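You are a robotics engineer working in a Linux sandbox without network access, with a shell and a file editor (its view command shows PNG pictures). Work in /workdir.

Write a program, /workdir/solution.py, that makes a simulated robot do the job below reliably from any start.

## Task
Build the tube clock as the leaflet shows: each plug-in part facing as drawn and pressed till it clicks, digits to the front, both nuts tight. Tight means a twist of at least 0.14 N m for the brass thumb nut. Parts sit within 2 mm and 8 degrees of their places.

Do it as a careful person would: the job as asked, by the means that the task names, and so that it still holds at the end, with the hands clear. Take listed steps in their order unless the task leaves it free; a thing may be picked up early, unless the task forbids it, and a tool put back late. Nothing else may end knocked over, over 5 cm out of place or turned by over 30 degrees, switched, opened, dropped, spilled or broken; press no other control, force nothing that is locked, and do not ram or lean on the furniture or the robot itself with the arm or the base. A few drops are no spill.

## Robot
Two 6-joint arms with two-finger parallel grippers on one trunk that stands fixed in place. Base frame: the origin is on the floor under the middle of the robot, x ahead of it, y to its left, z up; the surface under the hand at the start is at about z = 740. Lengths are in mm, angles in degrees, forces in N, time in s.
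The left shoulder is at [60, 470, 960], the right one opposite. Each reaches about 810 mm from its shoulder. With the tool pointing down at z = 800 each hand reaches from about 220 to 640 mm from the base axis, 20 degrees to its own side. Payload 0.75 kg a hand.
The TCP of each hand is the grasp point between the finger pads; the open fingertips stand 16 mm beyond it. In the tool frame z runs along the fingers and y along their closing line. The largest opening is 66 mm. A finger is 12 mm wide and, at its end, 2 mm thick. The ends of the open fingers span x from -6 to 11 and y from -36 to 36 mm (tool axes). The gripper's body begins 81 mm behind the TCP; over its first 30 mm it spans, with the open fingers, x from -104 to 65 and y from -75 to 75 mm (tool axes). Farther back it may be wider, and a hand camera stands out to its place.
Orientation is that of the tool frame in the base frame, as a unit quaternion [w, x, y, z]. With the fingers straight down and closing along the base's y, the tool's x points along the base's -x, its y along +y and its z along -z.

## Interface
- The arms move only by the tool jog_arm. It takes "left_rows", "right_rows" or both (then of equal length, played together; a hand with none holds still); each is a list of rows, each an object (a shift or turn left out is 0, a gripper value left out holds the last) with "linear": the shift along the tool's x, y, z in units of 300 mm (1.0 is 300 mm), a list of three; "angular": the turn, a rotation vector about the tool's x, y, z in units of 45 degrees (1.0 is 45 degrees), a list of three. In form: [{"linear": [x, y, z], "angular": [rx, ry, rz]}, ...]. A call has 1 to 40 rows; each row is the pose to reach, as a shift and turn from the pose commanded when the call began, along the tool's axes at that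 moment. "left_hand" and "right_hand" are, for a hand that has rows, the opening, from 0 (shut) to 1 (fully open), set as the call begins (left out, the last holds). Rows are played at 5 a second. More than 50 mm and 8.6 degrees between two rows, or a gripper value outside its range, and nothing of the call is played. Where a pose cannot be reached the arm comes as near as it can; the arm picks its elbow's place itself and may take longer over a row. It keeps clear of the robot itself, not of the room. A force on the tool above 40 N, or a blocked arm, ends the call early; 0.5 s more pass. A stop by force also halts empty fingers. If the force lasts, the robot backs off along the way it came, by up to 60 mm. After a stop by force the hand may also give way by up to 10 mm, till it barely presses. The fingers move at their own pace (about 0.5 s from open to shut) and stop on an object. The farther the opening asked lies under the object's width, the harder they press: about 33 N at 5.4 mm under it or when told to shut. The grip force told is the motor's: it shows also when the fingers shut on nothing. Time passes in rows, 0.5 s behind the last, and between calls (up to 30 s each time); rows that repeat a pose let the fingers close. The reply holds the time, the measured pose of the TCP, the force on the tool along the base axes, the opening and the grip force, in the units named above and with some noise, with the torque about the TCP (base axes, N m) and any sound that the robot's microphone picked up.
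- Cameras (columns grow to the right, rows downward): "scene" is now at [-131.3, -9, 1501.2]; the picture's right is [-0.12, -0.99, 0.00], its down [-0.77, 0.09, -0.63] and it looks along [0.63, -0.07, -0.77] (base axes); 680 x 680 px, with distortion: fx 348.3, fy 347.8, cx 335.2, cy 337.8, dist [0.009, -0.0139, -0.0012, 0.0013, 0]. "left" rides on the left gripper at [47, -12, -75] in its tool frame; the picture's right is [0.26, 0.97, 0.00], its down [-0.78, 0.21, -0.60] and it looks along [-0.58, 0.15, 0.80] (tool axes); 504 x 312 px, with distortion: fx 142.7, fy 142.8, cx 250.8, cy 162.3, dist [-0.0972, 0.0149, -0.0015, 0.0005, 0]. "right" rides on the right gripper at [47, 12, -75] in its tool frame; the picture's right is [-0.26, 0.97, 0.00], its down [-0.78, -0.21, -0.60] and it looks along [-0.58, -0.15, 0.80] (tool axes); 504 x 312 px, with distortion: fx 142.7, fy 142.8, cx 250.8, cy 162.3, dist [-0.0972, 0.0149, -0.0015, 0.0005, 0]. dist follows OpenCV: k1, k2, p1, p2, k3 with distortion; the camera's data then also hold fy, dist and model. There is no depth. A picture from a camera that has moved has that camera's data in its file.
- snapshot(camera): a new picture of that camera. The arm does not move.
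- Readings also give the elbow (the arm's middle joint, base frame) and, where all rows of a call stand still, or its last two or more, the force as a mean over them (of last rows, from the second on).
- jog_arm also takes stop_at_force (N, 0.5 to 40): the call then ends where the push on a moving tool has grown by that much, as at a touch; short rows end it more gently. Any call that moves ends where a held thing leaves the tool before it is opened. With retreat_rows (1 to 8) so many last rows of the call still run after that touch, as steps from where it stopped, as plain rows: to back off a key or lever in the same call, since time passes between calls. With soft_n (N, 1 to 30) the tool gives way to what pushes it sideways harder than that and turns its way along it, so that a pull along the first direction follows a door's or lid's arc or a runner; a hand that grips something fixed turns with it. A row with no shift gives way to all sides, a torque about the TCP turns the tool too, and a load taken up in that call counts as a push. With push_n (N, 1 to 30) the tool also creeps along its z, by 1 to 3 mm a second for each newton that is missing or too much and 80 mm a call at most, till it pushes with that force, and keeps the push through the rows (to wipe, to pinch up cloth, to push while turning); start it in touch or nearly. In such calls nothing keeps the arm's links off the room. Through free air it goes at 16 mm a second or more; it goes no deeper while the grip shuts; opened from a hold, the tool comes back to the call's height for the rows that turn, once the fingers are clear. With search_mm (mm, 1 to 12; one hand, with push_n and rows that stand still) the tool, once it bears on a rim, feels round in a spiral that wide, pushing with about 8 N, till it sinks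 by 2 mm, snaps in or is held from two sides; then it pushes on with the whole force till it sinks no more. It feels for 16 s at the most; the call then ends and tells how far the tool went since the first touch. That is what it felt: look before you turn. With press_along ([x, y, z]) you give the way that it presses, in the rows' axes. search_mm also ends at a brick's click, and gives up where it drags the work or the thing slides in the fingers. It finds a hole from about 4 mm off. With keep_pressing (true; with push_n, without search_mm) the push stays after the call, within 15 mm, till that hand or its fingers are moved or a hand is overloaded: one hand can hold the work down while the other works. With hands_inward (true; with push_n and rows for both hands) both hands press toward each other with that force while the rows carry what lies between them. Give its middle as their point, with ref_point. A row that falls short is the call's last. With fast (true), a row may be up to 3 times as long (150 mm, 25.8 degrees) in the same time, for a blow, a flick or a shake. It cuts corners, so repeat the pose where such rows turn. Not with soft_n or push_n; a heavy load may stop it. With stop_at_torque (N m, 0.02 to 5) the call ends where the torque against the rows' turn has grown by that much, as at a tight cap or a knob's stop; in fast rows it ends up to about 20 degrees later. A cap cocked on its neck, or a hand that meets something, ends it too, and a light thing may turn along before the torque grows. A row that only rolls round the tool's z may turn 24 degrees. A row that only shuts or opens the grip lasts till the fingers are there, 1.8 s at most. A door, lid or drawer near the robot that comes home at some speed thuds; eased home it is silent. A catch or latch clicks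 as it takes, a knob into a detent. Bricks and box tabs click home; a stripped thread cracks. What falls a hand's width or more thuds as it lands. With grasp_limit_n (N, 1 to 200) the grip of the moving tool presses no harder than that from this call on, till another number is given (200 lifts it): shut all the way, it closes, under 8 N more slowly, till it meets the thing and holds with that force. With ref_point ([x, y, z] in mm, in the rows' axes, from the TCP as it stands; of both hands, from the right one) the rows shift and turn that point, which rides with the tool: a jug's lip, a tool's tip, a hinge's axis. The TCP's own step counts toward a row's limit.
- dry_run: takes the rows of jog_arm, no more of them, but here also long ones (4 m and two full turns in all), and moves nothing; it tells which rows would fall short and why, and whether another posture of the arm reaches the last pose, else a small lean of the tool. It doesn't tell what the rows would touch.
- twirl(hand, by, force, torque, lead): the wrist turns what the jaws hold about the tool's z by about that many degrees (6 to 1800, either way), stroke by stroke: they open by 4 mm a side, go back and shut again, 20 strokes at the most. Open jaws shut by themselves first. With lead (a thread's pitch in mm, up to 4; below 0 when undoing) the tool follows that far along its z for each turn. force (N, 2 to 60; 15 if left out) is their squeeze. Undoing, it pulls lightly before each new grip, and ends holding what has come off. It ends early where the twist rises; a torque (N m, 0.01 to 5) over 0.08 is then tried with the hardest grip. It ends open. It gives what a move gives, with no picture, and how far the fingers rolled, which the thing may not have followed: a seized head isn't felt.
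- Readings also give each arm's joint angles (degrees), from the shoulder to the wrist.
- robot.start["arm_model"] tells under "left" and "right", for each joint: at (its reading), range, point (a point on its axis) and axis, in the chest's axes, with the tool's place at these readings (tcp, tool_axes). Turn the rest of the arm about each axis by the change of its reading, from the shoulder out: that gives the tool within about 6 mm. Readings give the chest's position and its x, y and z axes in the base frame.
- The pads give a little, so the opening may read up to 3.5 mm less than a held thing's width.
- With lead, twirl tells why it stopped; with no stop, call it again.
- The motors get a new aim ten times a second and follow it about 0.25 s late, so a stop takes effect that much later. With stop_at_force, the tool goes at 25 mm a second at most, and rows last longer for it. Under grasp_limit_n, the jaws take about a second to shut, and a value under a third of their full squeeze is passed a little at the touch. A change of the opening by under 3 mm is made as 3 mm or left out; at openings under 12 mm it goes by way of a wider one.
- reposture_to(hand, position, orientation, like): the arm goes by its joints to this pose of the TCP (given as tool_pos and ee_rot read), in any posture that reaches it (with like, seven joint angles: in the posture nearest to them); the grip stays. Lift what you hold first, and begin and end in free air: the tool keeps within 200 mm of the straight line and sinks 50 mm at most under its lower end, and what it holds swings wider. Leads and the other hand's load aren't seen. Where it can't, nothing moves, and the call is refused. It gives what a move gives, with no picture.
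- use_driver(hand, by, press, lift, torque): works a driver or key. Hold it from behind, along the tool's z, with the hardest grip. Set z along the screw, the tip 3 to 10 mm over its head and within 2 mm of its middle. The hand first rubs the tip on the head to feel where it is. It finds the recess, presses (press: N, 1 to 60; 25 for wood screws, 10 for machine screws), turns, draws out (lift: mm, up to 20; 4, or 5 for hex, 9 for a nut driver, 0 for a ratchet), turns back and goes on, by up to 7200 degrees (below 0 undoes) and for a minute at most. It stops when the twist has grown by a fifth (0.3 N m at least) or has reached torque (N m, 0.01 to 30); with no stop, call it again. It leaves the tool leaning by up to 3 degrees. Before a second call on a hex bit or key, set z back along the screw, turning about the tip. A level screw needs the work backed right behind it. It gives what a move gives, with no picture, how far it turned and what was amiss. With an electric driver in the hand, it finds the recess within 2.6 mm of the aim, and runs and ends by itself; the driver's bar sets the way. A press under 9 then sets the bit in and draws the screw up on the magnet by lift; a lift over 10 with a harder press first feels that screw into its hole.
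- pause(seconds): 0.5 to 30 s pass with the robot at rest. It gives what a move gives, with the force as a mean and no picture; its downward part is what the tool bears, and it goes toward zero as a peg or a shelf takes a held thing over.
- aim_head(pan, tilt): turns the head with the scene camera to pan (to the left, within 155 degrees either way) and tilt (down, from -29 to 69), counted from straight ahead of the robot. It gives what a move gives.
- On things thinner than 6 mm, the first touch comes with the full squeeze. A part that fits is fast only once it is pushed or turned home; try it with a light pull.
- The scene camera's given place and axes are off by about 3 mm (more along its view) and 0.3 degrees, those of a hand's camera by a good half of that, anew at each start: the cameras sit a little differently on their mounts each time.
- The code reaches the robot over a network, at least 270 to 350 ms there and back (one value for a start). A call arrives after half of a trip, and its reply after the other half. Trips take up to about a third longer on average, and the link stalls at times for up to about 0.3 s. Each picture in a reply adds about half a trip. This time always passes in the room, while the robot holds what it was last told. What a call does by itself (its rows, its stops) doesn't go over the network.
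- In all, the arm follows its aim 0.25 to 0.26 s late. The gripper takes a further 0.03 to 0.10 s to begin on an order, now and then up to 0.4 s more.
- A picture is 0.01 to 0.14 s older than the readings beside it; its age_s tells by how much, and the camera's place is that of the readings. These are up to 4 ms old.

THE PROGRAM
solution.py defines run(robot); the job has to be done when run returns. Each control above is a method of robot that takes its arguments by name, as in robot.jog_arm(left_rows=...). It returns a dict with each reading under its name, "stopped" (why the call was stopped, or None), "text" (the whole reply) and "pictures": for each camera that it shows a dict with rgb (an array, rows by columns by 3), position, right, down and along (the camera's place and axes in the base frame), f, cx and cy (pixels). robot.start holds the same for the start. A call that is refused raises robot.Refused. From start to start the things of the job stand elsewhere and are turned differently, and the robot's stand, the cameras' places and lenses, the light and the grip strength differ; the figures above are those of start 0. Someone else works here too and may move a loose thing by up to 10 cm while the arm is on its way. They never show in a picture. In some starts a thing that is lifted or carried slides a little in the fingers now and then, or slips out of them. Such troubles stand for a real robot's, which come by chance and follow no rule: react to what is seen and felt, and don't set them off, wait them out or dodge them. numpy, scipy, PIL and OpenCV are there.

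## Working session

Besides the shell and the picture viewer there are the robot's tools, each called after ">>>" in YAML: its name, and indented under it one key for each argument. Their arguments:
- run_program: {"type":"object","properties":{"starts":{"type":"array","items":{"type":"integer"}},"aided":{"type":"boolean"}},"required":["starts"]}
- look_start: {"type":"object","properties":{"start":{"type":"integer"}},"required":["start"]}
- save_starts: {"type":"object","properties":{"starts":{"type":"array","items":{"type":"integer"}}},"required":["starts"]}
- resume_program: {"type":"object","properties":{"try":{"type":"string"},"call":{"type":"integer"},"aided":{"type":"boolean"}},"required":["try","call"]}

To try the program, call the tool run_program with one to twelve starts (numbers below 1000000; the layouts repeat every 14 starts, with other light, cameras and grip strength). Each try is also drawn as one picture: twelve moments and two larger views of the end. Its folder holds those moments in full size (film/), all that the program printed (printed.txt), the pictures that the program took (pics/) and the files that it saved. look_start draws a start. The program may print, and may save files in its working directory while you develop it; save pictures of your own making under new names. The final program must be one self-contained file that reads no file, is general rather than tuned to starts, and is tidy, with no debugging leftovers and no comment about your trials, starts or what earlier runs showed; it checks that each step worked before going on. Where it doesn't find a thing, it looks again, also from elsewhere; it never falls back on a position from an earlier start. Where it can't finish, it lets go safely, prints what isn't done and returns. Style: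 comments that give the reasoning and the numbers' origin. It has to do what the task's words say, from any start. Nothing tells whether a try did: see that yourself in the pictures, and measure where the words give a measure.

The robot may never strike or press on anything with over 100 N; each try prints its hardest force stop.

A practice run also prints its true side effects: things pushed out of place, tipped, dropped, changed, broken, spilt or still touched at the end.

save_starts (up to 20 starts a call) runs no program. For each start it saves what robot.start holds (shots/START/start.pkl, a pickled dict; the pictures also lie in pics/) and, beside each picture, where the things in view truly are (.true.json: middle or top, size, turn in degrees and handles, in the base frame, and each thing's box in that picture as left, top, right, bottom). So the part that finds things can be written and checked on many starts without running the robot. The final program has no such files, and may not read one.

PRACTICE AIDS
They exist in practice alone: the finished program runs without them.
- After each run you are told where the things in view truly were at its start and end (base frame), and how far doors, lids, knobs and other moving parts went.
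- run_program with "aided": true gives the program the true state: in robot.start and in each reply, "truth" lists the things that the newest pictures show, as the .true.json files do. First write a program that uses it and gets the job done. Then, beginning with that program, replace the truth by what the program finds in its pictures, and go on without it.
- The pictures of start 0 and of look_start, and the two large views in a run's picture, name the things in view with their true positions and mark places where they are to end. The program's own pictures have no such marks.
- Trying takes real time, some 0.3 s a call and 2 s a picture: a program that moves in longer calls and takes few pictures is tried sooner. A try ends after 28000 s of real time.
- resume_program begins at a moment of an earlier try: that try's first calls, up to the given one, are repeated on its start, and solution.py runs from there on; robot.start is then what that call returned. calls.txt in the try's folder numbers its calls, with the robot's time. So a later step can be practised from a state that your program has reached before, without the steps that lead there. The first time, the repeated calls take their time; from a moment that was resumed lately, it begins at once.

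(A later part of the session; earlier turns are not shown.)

```bash
cd /workdir; cat src/10_geom.py src/20_vision.py src/30_things.py
```

```text
import cv2
import numpy as np
from scipy.ndimage import map_coordinates
from scipy.optimize import least_squares
from scipy.spatial.transform import Rotation


class Trouble(Exception):
    """A step went wrong in a way that another try may mend."""


# ----------------------------------------------------------------------------
# Poses.  A pose is a 4 x 4 matrix; lengths are in mm, angles in degrees.
# ----------------------------------------------------------------------------

X, Y, Z = np.eye(3)


def turn(vector):
    """The 3 x 3 matrix of a rotation vector."""
    return cv2.Rodrigues(np.radians(np.asarray(vector, float)))[0]


def turn_of(matrix):
    """The rotation vector of a rotation matrix or a pose."""
    return Rotation.from_matrix(matrix[:3, :3]).as_rotvec(degrees=True)


def pose(place=(0, 0, 0), axes=None):
    out = np.eye(4)
    out[:3, 3] = place
    if axes is not None:
        out[:3, :3] = axes[:3, :3]
    return out


def level(x, y, z, yaw=0.0):
    """The pose of a thing that stands upright."""
    return pose((x, y, z), turn(Z * yaw))


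def inv(frame):
    return pose(-frame[:3, :3].T @ frame[:3, 3], frame[:3, :3].T)


def carry(frame, points):
    """Points given in a frame, as seen from outside of it."""
    return np.asarray(points, float) @ frame[:3, :3].T + frame[:3, 3]


def shifted(frame, by):
    return pose(frame[:3, 3] + by, frame)


def nudged(frame, step):
    """A frame shifted by step[:3] and turned about its origin by step[3:]."""
    return pose(frame[:3, 3] + step[:3], turn(step[3:]) @ frame[:3, :3])


def gap(frame, other):
    """The step that takes other to frame."""
    return np.r_[frame[:3, 3] - other[:3, 3], turn_of(frame[:3, :3] @ other[:3, :3].T)]


def yaw_of(frame):
    return np.degrees(np.arctan2(frame[1, 0] - frame[0, 1], frame[0, 0] + frame[1, 1]))


def tilt_of(frame):
    return np.degrees(np.arccos(np.clip(frame[2, 2], -1, 1)))


def upright(frame, height):
    return level(frame[0, 3], frame[1, 3], height, yaw_of(frame))


def apart(frame, other):
    return norm(frame[:2, 3] - other[:2, 3])


def wrap(angle, period=360.0):
    return (angle + period / 2) % period - period / 2


def norm(vector):
    return float(np.linalg.norm(vector))


# ----------------------------------------------------------------------------
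# Seeing.  A thing is measured by drawing its model as the camera would see it
# and moving the model until drawing and picture agree.
# ----------------------------------------------------------------------------

# Four rays a pixel, on a turned grid so that edges fall in quarter-pixel steps.
SUB_PIXELS = np.array([(-1, -3), (3, -1), (1, 3), (-3, 1)]) / 8.0
FAR = np.float32(1e6)
SHEEN = 6


def blur(image, sigma):
    if sigma <= 0:
        return image
    return cv2.GaussianBlur(image, (0, 0), sigma, borderType=cv2.BORDER_REPLICATE).reshape(image.shape)


def grow(mask, pixels):
    disc = cv2.getStructuringElement(cv2.MORPH_ELLIPSE, (2 * pixels + 1, 2 * pixels + 1))
    return cv2.dilate(mask.astype(np.uint8), disc) > 0


class Lens:
    """A camera's pixels and their rays, with OpenCV's distortion model."""

    def __init__(self, picture):
        self.height, self.width = picture["rgb"].shape[:2]
        self.focus = np.array([picture["f"], picture.get("fy", picture["f"])])
        self.middle = np.array([picture["cx"], picture["cy"]])
        self.dist = np.array(picture.get("dist", np.zeros(5)), float)
        grid = np.stack(np.meshgrid(np.arange(self.width), np.arange(self.height)), -1)
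        rays = self.rays(grid)[..., :2]
        by_row, by_column = np.gradient(rays, axis=(0, 1))
        slope = np.stack([by_column, by_row], -1)
        self.flat = rays.astype(np.float32)
        self.sub = np.stack([rays + slope @ offset for offset in SUB_PIXELS]).astype(np.float32)
        self.stretch = np.linalg.inv(slope).astype(np.float32)
        self.blur = 0.8
        self.widest = 1.3 * np.linalg.norm(rays, axis=-1).max()

    def bend(self, flat):
        k1, k2, p1, p2, k3 = self.dist
        x, y = flat[..., 0], flat[..., 1]
        r2 = x * x + y * y
        scale = 1 + r2 * (k1 + r2 * (k2 + r2 * k3))
        return np.stack([x * scale + 2 * p1 * x * y + p2 * (r2 + 2 * x * x),
                         y * scale + 2 * p2 * x * y + p1 * (r2 + 2 * y * y)], -1)

    def rays(self, pixels):
        wanted = (np.asarray(pixels, float) - self.middle) / self.focus
        flat = wanted.copy()
        for _ in range(25):
            flat -= 0.8 * (self.bend(flat) - wanted)
        return np.concatenate([flat, np.ones_like(flat[..., :1])], -1)

    def pixels(self, points):
        """Where points in the camera's frame fall; those behind it land outside the picture."""
        flat = points[..., :2] / np.maximum(points[..., 2:], 1e-3)
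        flat = flat / np.maximum(np.linalg.norm(flat, axis=-1, keepdims=True) / self.widest, 1)
        return self.bend(flat) * self.focus + self.middle

    def window(self, points, margin):
        """The part of the picture that holds these points, as left, top, right, bottom."""
        at = self.pixels(points)
        size = (self.width, self.height)
        return (*np.clip(np.floor(at.min(0) - margin), 0, size).astype(int),
                *np.clip(np.ceil(at.max(0) + margin + 1), 0, size).astype(int))


class Solid:
    """A prism along the z of its frame.  Its outline and its holes are (x, y, radius) or (x, y, half length, half width).

    top, side and inner name its paints; faces with the same name share one colour.
    """

    def __init__(self, outline, low, high, top, side=None, holes=(), inner=None, frame=np.eye(4)):
        self.outline, self.low, self.high, self.holes, self.frame = outline, low, high, holes, frame
        self.top, self.side = top, side or top
        self.inner = inner or self.side
        x, y, a, b = *outline[:3], outline[-1]
        if len(outline) == 3:
            rim = [(1.083 * np.cos(t), 1.083 * np.sin(t)) for t in np.arange(8) * np.pi / 4]
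        else:
            rim = [(i, j) for i in (-1, -0.5, 0, 0.5, 1) for j in (-1, 1)]
        self.corners = carry(frame, [(x + a * i, y + b * j, z) for i, j in rim for z in (low, high)])

    def placed(self, frame):
        return Solid(self.outline, self.low, self.high, self.top, self.side, self.holes, self.inner, frame @ self.frame)

    def moved(self, *by):
        return self.placed(pose(by))


def crossing(shape, eye, dx, dy):
    """Where rays enter and leave an upright outline, and whether they do so through its ends."""
    ex, ey = np.float32(eye[0] - shape[0]), np.float32(eye[1] - shape[1])
    if len(shape) == 3:
        square = dx * dx + dy * dy
        middle = -(ex * dx + ey * dy) / square
        rest = np.float32(shape[2] ** 2) * square - (ex * dy - ey * dx) ** 2
        half = np.sqrt(np.maximum(rest, 0)) / square
        return np.where(rest > 0, middle - half, FAR), middle + half, False, False
    mid_x, mid_y = -ex / dx, -ey / dy
    half_x, half_y = np.float32(shape[2]) / np.abs(dx), np.float32(shape[3]) / np.abs(dy)
    in_x, in_y, out_x, out_y = mid_x - half_x, mid_y - half_y, mid_x + half_x, mid_y + half_y
    return np.maximum(in_x, in_y), np.minimum(out_x, out_y), in_x > in_y, out_x < out_y


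def draw(solids, seen, lens, window):
    """Casts rays at solids whose pose in the camera's frame is seen.

    Gives each ray's face number (0: none) and depth, and the faces as (paint, kind).
    """
    left, top, right, bottom = window
    flat = lens.sub[:, top:bottom, left:right]
    depth = np.full(flat.shape[:3], FAR, np.float32)
    label = np.zeros(flat.shape[:3], np.int32)
    faces = {None: 0}

    def face(paint, kind):
        return faces.setdefault((paint, kind), len(faces))

    def wall(paint, kinds, ends):
        if ends is False:
            return face(paint, "top" if "top" in kinds else kinds[1])
        return np.where(ends, face(paint, kinds[0]), face(paint, kinds[1]))

    for solid in solids:
        a, b, c, d = lens.window(carry(seen, solid.corners), 2)
        part = np.s_[:, max(b - top, 0):max(d - top, 0), max(a - left, 0):max(c - left, 0)]
        if not flat[part].size:
            continue
        back = inv(seen @ solid.frame)
        eye = back[:3, 3]
        dx, dy, dz = (flat[part][..., 0] * x + flat[part][..., 1] * y + z for x, y, z in back[:3, :3].astype(np.float32))
        for ray in (dx, dy, dz):
            ray[np.abs(ray) < 1e-6] = 1e-6
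        kinds = ["top" if abs(up) > 0.5 else kind for up, kind in zip(solid.frame[2], ("end", "side", "lid"))]
        upper, lower = np.float32(solid.high - eye[2]) / dz, np.float32(solid.low - eye[2]) / dz
        lid, floor = np.minimum(upper, lower), np.maximum(upper, lower)
        enter, leave, ends, _ = crossing(solid.outline, eye, dx, dy)
        hit = np.maximum(lid, enter)
        what = np.where(lid >= enter, face(solid.top, kinds[2]), wall(solid.side, kinds[:2], ends))
        for hole in solid.holes:
            enter, beyond, _, ends = crossing(hole, eye, dx, dy)
            inside = (enter < hit) & (hit < beyond)
            hit = np.where(inside, beyond, hit)
            what = np.where(inside, wall(solid.inner, ("inner end", "inner"), ends), what)
        nearer = (hit > 0) & (hit <= np.minimum(floor, leave)) & (hit < depth[part])
        np.copyto(depth[part], hit, where=nearer)
        np.copyto(label[part], what, where=nearer)
    return label, depth, list(faces)[1:]


def corners_of(solids):
    return np.concatenate([solid.corners for solid in solids])


def nominal(faces):
    """The faces' colours under even light; walls get a good half of what tops get."""
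    return np.array([np.multiply(PAINTS[paint], 1.0 if kind == "top" else 0.55) for paint, kind in faces],
                    np.float32).reshape(-1, 3)


class Shot:
    """A picture, the pose of its camera and the pixels that show something else than the work."""

    def __init__(self, rgb, lens, camera, hidden=None):
        self.image = np.asarray(rgb, np.float32)
        self.lens, self.camera = lens, camera
        self.hidden = np.zeros(self.image.shape[:2], bool) if hidden is None else hidden
        self.kept = {}

    def pixels(self, points):
        return self.lens.pixels(carry(inv(self.camera), points))

    def on_level(self, pixels, height):
        """The points at that height that show in these pixels."""
        rays = self.lens.rays(pixels) @ self.camera[:3, :3].T
        return self.camera[:3, 3] + rays * (height - self.camera[2, 3]) / rays[..., 2:]

    def cover(self, solids, frame, margin=2):
        """The pixels that solids at this pose would fill."""
        seen = inv(self.camera) @ frame
        left, top, right, bottom = window = self.lens.window(carry(seen, corners_of(solids)), 2)
        mask = np.zeros_like(self.hidden)
        mask[top:bottom, left:right] = draw(solids, seen, self.lens, window)[0].any(0)
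        return grow(mask, margin)

    def without(self, mask):
        return Shot(self.image, self.lens, self.camera, self.hidden | mask)

    def usual_colour(self, window):
        left, top, right, bottom = window
        return np.median(self.image[top:bottom:2, left:right:2].reshape(-1, 3), 0)

    def detail(self, soft):
        """The picture without its slow changes, and the square of that."""
        if soft not in self.kept:
            free = (~self.hidden).astype(np.float32)
            image = Match.spread(self.image, free, soft + 0.1)
            image = (image - Match.spread(image, free, 4 + soft)) * free[..., None]
            self.kept[soft] = image, (image ** 2).sum(-1)
        return self.kept[soft]

    def contrast(self, size, soft):
        """The free pixels, the table with things of that size wiped off it, what was wiped off, and their products."""
        width = 2 * int(1.6 * 2 ** np.ceil(np.log2(max(size, 8)))) + 1
        if (width, soft) not in self.kept:
            free = (~self.hidden).astype(np.float32)
            filled = np.where(self.hidden[..., None], Match.spread(self.image, free, width / 6, True), self.image)
            ground = cv2.medianBlur(np.clip(filled, 0, 255).astype(np.uint8), width) * free[..., None]
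            rest = Match.spread(self.image, free, soft) * free[..., None] - ground
            self.kept[width, soft] = free, ground, rest, [(a * b).sum(-1) for a, b in (
                (rest, rest), (rest, ground), (ground, ground))]
        return self.kept[width, soft]


class Match:
    """A model at one pose, laid over a picture that is softened by soft pixels."""

    def __init__(self, shot, solids, frame, soft=0.0, window=None, stiff=3.0):
        self.frame, self.shot = frame, shot
        self.seen = inv(shot.camera) @ frame
        self.window = window or shot.lens.window(carry(self.seen, corners_of(solids)), 5 + 2.5 * soft)
        left, top, right, bottom = self.window
        self.part = np.s_[top:bottom, left:right]
        self.score = self.shown = self.area = 0.0
        if min(right - left, bottom - top) < 6:
            return
        label, self.depth, self.faces = draw(solids, self.seen, shot.lens, self.window)
        size, count = label.shape[1:], len(self.faces) + 1
        slots = np.arange(size[0] * size[1]).reshape(size) * count
        shares = np.bincount((slots + label).ravel(), minlength=slots.size * count).astype(np.float32)
        self.sigma = float(np.hypot(shot.lens.blur, soft))
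        self.shares = shares = blur(shares.reshape(*size, count) / len(SUB_PIXELS), self.sigma)
        free = (~shot.hidden[self.part]).astype(np.float32)
        self.body = 1 - shares[..., 0]
        self.area = float((self.body * free).sum())
        if self.area < 8:
            return
        self.shown = self.area / float(self.body.sum())
        self.image = self.spread(shot.image[self.part], free, soft)
        # What lies behind the thing is taken to go on from around it.
        around = free * (self.body < 0.04)
        self.ground = self.spread(self.image, around, 1.5 + soft, always=True)
        self.weight = free * (blur(self.body, 1.0 + 0.5 * soft) > 0.02)
        self.paint(stiff)

    @staticmethod
    def spread(image, known, sigma, always=False):
        """A blur that draws on the known pixels alone; with always it fills the whole window."""
        if sigma <= 0:
            return image
        stack = np.dstack([image * known[..., None], known])
        sums = blur(stack, sigma)
        if always:
            sums += 0.01 * blur(stack, 2.5 * sigma) + 1e-4 * stack.mean((0, 1))
        return sums[..., :3] / np.maximum(sums[..., 3:], 1e-9)

    def paint(self, stiff):
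        """Light differs from face to face, so each gets the colour that fits best; stiff pixels' worth
        of its nominal colour keeps the small ones sensible."""
        used = self.weight > 0
        shares = self.shares[used][:, 1:]
        rest = (self.image - self.shares[..., :1] * self.ground)[used]
        expected = nominal(self.faces)
        plain = shares @ expected
        self.gain = (plain * rest).sum() / max((plain * plain).sum(), 1e-6)
        self.colours = np.linalg.solve(shares.T @ shares + stiff * np.eye(len(expected)),
                                       shares.T @ rest + stiff * self.gain * expected).astype(np.float32)
        self.own = self.shares[..., 1:] @ self.colours
        # Sheen and shadow change the colours slowly across a face.
        lit = (self.image - self.shares[..., :1] * self.ground) * self.own * self.weight[..., None]
        sums = blur(np.dstack([lit, self.own ** 2 * self.weight[..., None]]), SHEEN * self.sigma)
        self.own *= (sums[..., :3] + 20) / (sums[..., 3:] + 20)
        self.drawn = self.own + self.shares[..., :1] * self.ground
        self.error = self.edges(self.image - self.drawn)
        # The score is the share of the picture's edges that the drawing explains.
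        left_over = (self.error ** 2).sum(-1)[used].sum()
        self.score = 1 - float(left_over / max((self.edges(self.image) ** 2).sum(-1)[used].sum(), 1e-6))

    def edges(self, image):
        """Takes out slow changes, such as shadows and sheen."""
        known = self.weight[..., None]
        sigma = 2.5 * self.sigma
        return (image - blur(image * known, sigma) / np.maximum(blur(known, sigma), 1e-4)) * known

    def equations(self):
        """The normal equations for a step of the pose (mm and degrees, in the camera's outer frame)."""
        lens, camera = self.shot.lens, self.shot.camera
        reach = int(2 * self.sigma + 1.5)
        depth = self.depth.min(0)
        nearby = cv2.erode(depth, np.ones((2 * reach + 1, 2 * reach + 1), np.uint8))
        depth = np.where(depth < FAR, cv2.erode(depth, np.ones((3, 3), np.uint8)), nearby)
        used = (self.weight > 0) & (depth < FAR)
        slopes = []
        for axis in (1, 0):
            slope = np.gradient(self.own, axis=axis) - self.ground * np.gradient(self.body, axis=axis)[..., None]
            slopes.append(self.edges(slope)[used])
        flat, depth = lens.flat[self.part][used], depth[used]
        across = np.zeros((len(flat), 2, 3), np.float32)
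        across[:, 0, 0] = across[:, 1, 1] = 1
        across[:, :, 2] = -flat
        per_mm = (lens.stretch[self.part][used] @ across / depth[:, None, None]) @ camera[:3, :3].T
        arms = carry(camera, np.c_[flat, np.ones(len(flat))] * depth[:, None]) - self.frame[:3, 3]
        flow = np.concatenate([per_mm, np.radians(np.cross(arms[:, None], per_mm))], -1)
        rows = -np.stack(slopes, -1) @ flow
        error = self.error[used]
        # Errors well above the usual ones come from things that the model lacks, and count less.
        size = blur((self.error ** 2).sum(-1), 1.0)[used] / 3
        usual = max(float(np.median(size)), 2.0)
        weight = 1 / (usual + 0.25 * size) / (4 * np.pi * self.sigma ** 2)
        weighted = (rows * weight[:, None, None]).reshape(-1, 6)
        return weighted.T @ rows.reshape(-1, 6), weighted.T @ error.ravel()


def score_of(match):
    return match.score


def first_of(entry):
    return entry[0]


def model_error(solids, frame, camera):
    """The covariance that a pose has at the least, as a model's edges are only right to some 0.3 mm.

    That much of its size goes into its distance and its turn in the picture, and more into its slant.
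    """
    corners = carry(frame, corners_of(solids))
    middle = (corners.min(0) + corners.max(0)) / 2
    share = 0.3 / np.sqrt(((corners - middle) ** 2).sum(1).mean())
    sight = middle - camera[:3, 3]
    along = sight / norm(sight)
    across = np.linalg.svd(along[None])[2][1:]
    modes = [np.r_[sight, 0, 0, 0]] + [np.r_[np.cross(axis, frame[:3, 3] - middle), np.degrees(axis)]
                                       for axis in (along, *2 * across)]
    return share ** 2 * np.transpose(modes) @ np.array(modes)


def fit(shot, solids, frame, doubt, softs=(2.0, 0.7, 0.0), prior=None, rounds=4, judged=1.2):
    """Moves solids from frame to where the picture shows them.

    doubt tells by how many mm and degrees the prior pose may be off.  The answer is a Match with the
    pose's information matrix as sure.  It is scored in a picture so soft that lettering does not count.
    """
    prior = frame if prior is None else prior
    pull = np.diag(1 / np.square(np.asarray(doubt, float)))
    sure, floor = pull, model_error(solids, frame, shot.camera)
    for soft in softs:
        for _ in range(rounds):
            # Far from the answer, free colours would soak up the misfit that has to move the model.
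            match = Match(shot, solids, frame, soft, stiff=3 + 100 * soft ** 2)
            if not match.shown:
                break
            information, urge = match.equations()
            trust = np.linalg.inv(np.eye(6) + information @ floor)
            sure = pull + trust @ information
            step = np.linalg.solve(sure, trust @ urge - pull @ gap(frame, prior))
            before = shot.pixels(carry(frame, solids[0].corners))
            moved = np.median(np.linalg.norm(shot.pixels(carry(nudged(frame, step), solids[0].corners)) - before, axis=-1))
            frame = nudged(frame, step * min(1, (1.5 + 1.5 * soft) / max(moved, 1e-6)))
            if moved < 0.06 + 0.1 * soft:
                break
    match = Match(shot, solids, frame, judged)
    match.sure = sure
    return match

PAINTS = {
    "walnut": (105, 72, 55), "board": (58, 82, 62), "ring": (235, 230, 220), "ring wall": (150, 160, 150),
    "black": (38, 38, 40), "red": (165, 55, 45), "blue": (50, 80, 165), "yellow": (235, 200, 50),
    "silver": (205, 205, 205), "brass": (185, 145, 50), "gold": (205, 165, 70), "pads": (85, 100, 62),
    "hole": (15, 15, 15), "beech": (215, 180, 130), "navy": (30, 35, 80), "white": (235, 235, 235),
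    "lead": (220, 215, 205), "legs": (110, 110, 110), "print": (90, 90, 90), "grey": (60, 60, 62),
    "walnut rim": (105, 72, 55), "orange": (190, 105, 50), "mica": (200, 190, 175),
    "stripe": (230, 220, 200), "screen": (50, 48, 52), "disc": (130, 125, 115), "copper": (190, 105, 55),
    "glass": (150, 125, 95), "shade": (45, 38, 28), "bore": (120, 90, 55), "smoke": (125, 120, 125),
}

FINGER = [np.array(points, float) for points in (
    [(0, 0, 17), (9, 0.4, 18), (9.1, 2.5, 16), (16.4, 18, -20), (13, 3, -26), (22, 25, -44),
     (20, 5.5, -69), (-25, 35, -55), (-28, 8.5, -71)],
    [(20, 11.5, -33), (24, 8, -42), (22, 9, -56), (14, 33, -33), (26, 33, -44), (22.5, 28, -56),
     (-20, 10, -60), (-18, 34, -71)],
    [(-2, 30, -52), (17, 29, -52), (14, 12, -85), (14, 34, -87), (-30, 12, -85), (-30, 45, -85),
     (-27, 10, -55)])]
FINGER_EDGES = [(np.array([(-3.2, 0.84, 10), (-14.0, 3.78, -20)]), (-1, 0)),
                (np.array([(9.94, 4.24, 12), (13.97, 12.92, -8)]), (0, -1))]


TABLE = 740.0
# How far a thing that stands on the table may be from its height and from upright (mm and degrees).
ON_TABLE = (0.5, 0.1, 0.1)
BOARD, SOCKET_RIM, RING_TOP, STUD_TOP = 16.7, 20.2, 24.0, 52.2
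RING_Y, ROW_Y, STUD_X, STUD_Y = -14.0, 17.05, 98.0, 4.0
RINGS = (-74.0, -48.0, -13.0, 13.0, 48.0, 74.0)


def base_model():
    solids = [Solid((0, 0, 109.5, 34.55), 1.9, 13.8, "walnut rim", "walnut"),
              Solid((0, 0, 108.6, 33.65), 13.8, 14.4, "walnut", "walnut rim"), Solid((0, 0, 105, 30.8), 14.4, BOARD, "board")]
    for x in RINGS:
        at = (x, RING_Y)
        solids += [Solid((*at, 11.95), RING_TOP - 0.3, RING_TOP, "ring", holes=[(*at, 10.1)]),
                   Solid((*at, 11.95), BOARD, RING_TOP - 0.3, "ring", "ring wall", [(*at, 10.1)], "ring"),
                   Solid((*at, 10.2), BOARD, 22.5, "lead", "ring wall", [(*at, 8.5)]),
                   Solid((*at, 5.8), BOARD, BOARD + 0.1, "pads", holes=[(*at, 4.2)])]
    for x, inside, paint in ((-55, (18.65, 8.45), "black"), (-2, (15.7, 9.65), "red"),
                             (40, (10.7, 9.65), "blue"), (70, (6.75,), "black")):
        solids.append(Solid((x, ROW_Y, *np.add(inside, 1.6)), BOARD, SOCKET_RIM, paint, holes=[(x, ROW_Y, *inside)]))
    solids += [Solid(mark, BOARD, BOARD + 0.1, paint) for mark, paint in (
        ((-69, ROW_Y, 2.8), "white"), ((-8.9, ROW_Y, 6.2, 6.2), "yellow"), ((37.6, ROW_Y, 6.2), "silver"))]
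    for side in (1, -1):
        stud = (side * STUD_X, STUD_Y, 2.1)
        solids += [Solid(stud, BOARD, 43, "brass"), Solid(stud, 43, STUD_TOP, "gold")]
    return solids


BASE = base_model()
CHIP = [Solid((0, 0, 18, 6.7), 1.7, 7.9, "black"), Solid((0, 0, 18, 7.85), 0.2, 5.2, "legs", holes=[(0, 0, 30, 6.65)]),
        Solid((-14.8, 0, 2.55), 7.9, 8, "white"), Solid((3.15, 0, 11.9, 2.3), 7.9, 8, "print")]
RED = [Solid((0, 0, 15, 9), 0, 5, "black"), Solid((0, 0, 15, 9), 5, 6.9, "red"),
       Solid((-7.25, 0, 6.3, 6.45), 6.9, 14.6, "yellow"), Solid((8.1, 0, 4.4), 6.9, 15.7, "navy"),
       Solid((8.1, 0, 3.85), 15.7, 15.8, "silver")]
BLUE = [Solid((0, 0, 10, 9), 0, 5.2, "black"), Solid((0, 0, 10, 9), 5.2, 7, "blue"),
        Solid((-2.55, 0, 6.3), 7, 10.9, "silver"), Solid((7.4, 0, 1.85, 4.8), 7, 9.3, "grey")]
BUZZER = [Solid((0, 0, 6), 0, 11.9, "black"), Solid((0, 0, 5.5), 11.9, 12, "white")]
SLEEVE = [Solid((0, 0, 7), 0, 19, "grey", "black", [(0, 0, 3.1)], "hole"), Solid((0, 0, 3.2), 0, 3, "hole")]
NUT = [Solid((0, 0, 10.4), 3.5, 12.3, "brass"), Solid((0, 0, 7), 0.1, 3.5, "brass"),
       Solid((0, 0, 2.6), 12.3, 12.4, "hole"), Solid((0, 0, 3.3), 0, 0.1, "hole")]
PLATE = [Solid((0, 0, 108, 29), 0, 2.8, "gold", holes=[(x, RING_Y, 10.5) for x in RINGS]
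               + [(side * STUD_X, STUD_Y, 2.55) for side in (1, -1)])]
RESTING_PLATE = PLATE + [Solid((0, 0, 104, 26), -1, -0.1, "shade")] + [
    Solid((side * 74, RING_Y, 6, 12), -1, 0, "beech") for side in (1, -1)]

TUBE = [Solid((0, 0, 8.9), 11, 19.1, "glass", "black"), Solid((0, -8.9, 1.35, 0.2), 11, 18.7, "stripe"),
        Solid((0, 0, 7.7), 23.5, 24.1, "disc"), Solid((0, 2.4, 6.35, 0.4), 25.7, 53.4, "screen"),
        Solid((0, 33.8, 5.05), 1.5, 2.3, "copper", holes=[(0, 33.8, 4.55)], frame=pose(axes=turn(X * 90))),
        Solid((0, 44.5, 4.0), 1.5, 2.3, "copper", holes=[(0, 44.5, 3.5)], frame=pose(axes=turn(X * 90))),
        Solid((0, 0, 7.6), 54.2, 54.8, "mica")]
LOOSE_TUBE = [Solid((0, 0, 8.9), 0, 11, "black")] + TUBE
# A tube on its side may have any side up, so its model is the same all round.
LYING_TUBE = [Solid((0, 0, 8.9), 0, 19.1, "black"), Solid((0, 0, 7.5), 19.1, 25, "smoke"), Solid((0, 0, 5.5), 25, 55, "legs")]
GLASS = Solid((0, 0, 9.5), 20, 66, "glass")
TABLE_GREY = 145.0
HOLES = [(x, y) for y in (-26, 26) for x in (-46, 0, 46)]
RACK_FLOOR, RACK_TOP = 5.0, 16.0
RACK = [Solid((0, 0, 68, 46), RACK_FLOOR, RACK_TOP, "beech", holes=[(x, y, 9.5) for x, y in HOLES], inner="bore"),
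        Solid((0, 0, 68, 46), 0, RACK_FLOOR, "bore", "beech")]
TUBE_SKETCH = [TUBE[0], Solid((0, 0, 5), 24, 54, "screen"), TUBE[-1]]
FULL_RACK = RACK + [solid.moved(x, y, RACK_FLOOR) for x, y in HOLES for solid in TUBE_SKETCH]


class Kind:
    """A kind of thing.  size is (half length, half width, height) or (radius, height); it is sought at
    turns step apart, looks the same after period, and lies rest above the table."""

    def __init__(self, name, solids, size, step=360, period=360, rest=0.0, sketch=None, part=None):
        self.name, self.solids, self.size, self.rest = name, solids, size, rest
        self.part, self.fallen = part or name, part is not None
        self.turns, self.sketch = np.arange(0, period, step), sketch or solids
        self.large, self.round = size[0] > 30, step == 360
        # The points of its foot that must meet their places, and the model of what shows of it in a hand or rack.
        self.feet = np.array([(side * STUD_X, STUD_Y, 0) for side in (1, -1)] if self.large else [(0, 0, 0)])
        self.visible = TUBE if name == "tube" else solids
        # The merit that a close view of it has at the least; glass and a shiny rim fit their models less well.
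        self.merit = {"fallen tube": 0.47, "fallen nut": 0.35}.get(name, 0.55)

    def toppled(self, roll, spin=0, step=20):
        """The part rolled over about x, as a kind of its own.  On its side, its top points along -y."""
        axes = turn(X * roll) @ turn(Z * spin)
        length, width, height = np.abs(axes) @ (self.size[0], self.size[-2], self.size[-1] / 2)
        solids = [solid.placed(pose(Z * height, axes) @ pose(-Z * self.size[-1] / 2)) for solid in self.solids]
        if roll == 180:
            return Kind("upturned " + self.name, solids, self.size, 360 / len(self.turns), part=self.name)
        return Kind("fallen " + self.name, solids, (length, width, 2 * height), step, part=self.name)


KINDS = {kind.name: kind for kind in (
    Kind("base", BASE, (110, 35, 17), 6, sketch=BASE[:3] + BASE[3:27:4] + BASE[31:34]),
    Kind("rack", FULL_RACK, (68, 46, 17), 10, 180), Kind("plate", PLATE, (108, 29, 3), 6, rest=12.0, sketch=RESTING_PLATE),
    Kind("chip", CHIP, (18, 8, 8), 18), Kind("red module", RED, (15, 9, 16), 20),
    Kind("blue module", BLUE, (10, 9, 11), 30), Kind("buzzer", BUZZER, (6, 12)), Kind("sleeve", SLEEVE, (7, 19)),
    Kind("nut", NUT, (10.5, 13)), Kind("tube", LOOSE_TUBE, (9.5, 67), 15))}
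# The ways in which each small part can come to rest.  A sleeve is the same at both ends.
LIES = {name: [KINDS[name]] + [KINDS[name].toppled(*lie) for lie in lies] for name, lies in (
    ("chip", [(180,), (90, 0), (90, 180)]), ("red module", [(180,), (90, 0), (90, 180), (90, 90), (90, 270)]),
    ("blue module", [(180,), (90, 0), (90, 180), (90, 90), (90, 270)]), ("buzzer", [(180,), (90,)]),
    ("sleeve", [(90,)]), ("nut", [(180,), (90,)]))}
LIES["tube"] = [KINDS["tube"], Kind("tube", LYING_TUBE, KINDS["tube"].size).toppled(90, 0, 12)]

# Heights above the table of a seated part's foot, of the sockets' rims and of the studs' tops, as felt.
SEATED, RIM, STUD = 18.0, 21.0, 49.0
PLATE_SEAT, PLATE_TOP, NUT_SEAT, NUT_LOOSE = 36.5, 39.5, 39.6, 44.3
# The leaflet's steps in their order: what goes on, and its places on the base.
STEPS = [("chip", [(-55, ROW_Y, SEATED)]), ("red module", [(-2, ROW_Y, SEATED)]),
         ("blue module", [(40, ROW_Y, SEATED)]), ("buzzer", [(70, ROW_Y, SEATED)]),
         ("sleeve", [(side * STUD_X, STUD_Y, SEATED) for side in (-1, 1)]), ("plate", [(0, -0.4, PLATE_SEAT)]),
         ("nut", [(side * STUD_X, STUD_Y, NUT_SEAT) for side in (-1, 1)]),
         ("tube", [(x, RING_Y, SEATED) for x in RINGS])]
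PLUGS = [name for name, _ in STEPS[:4]]
```

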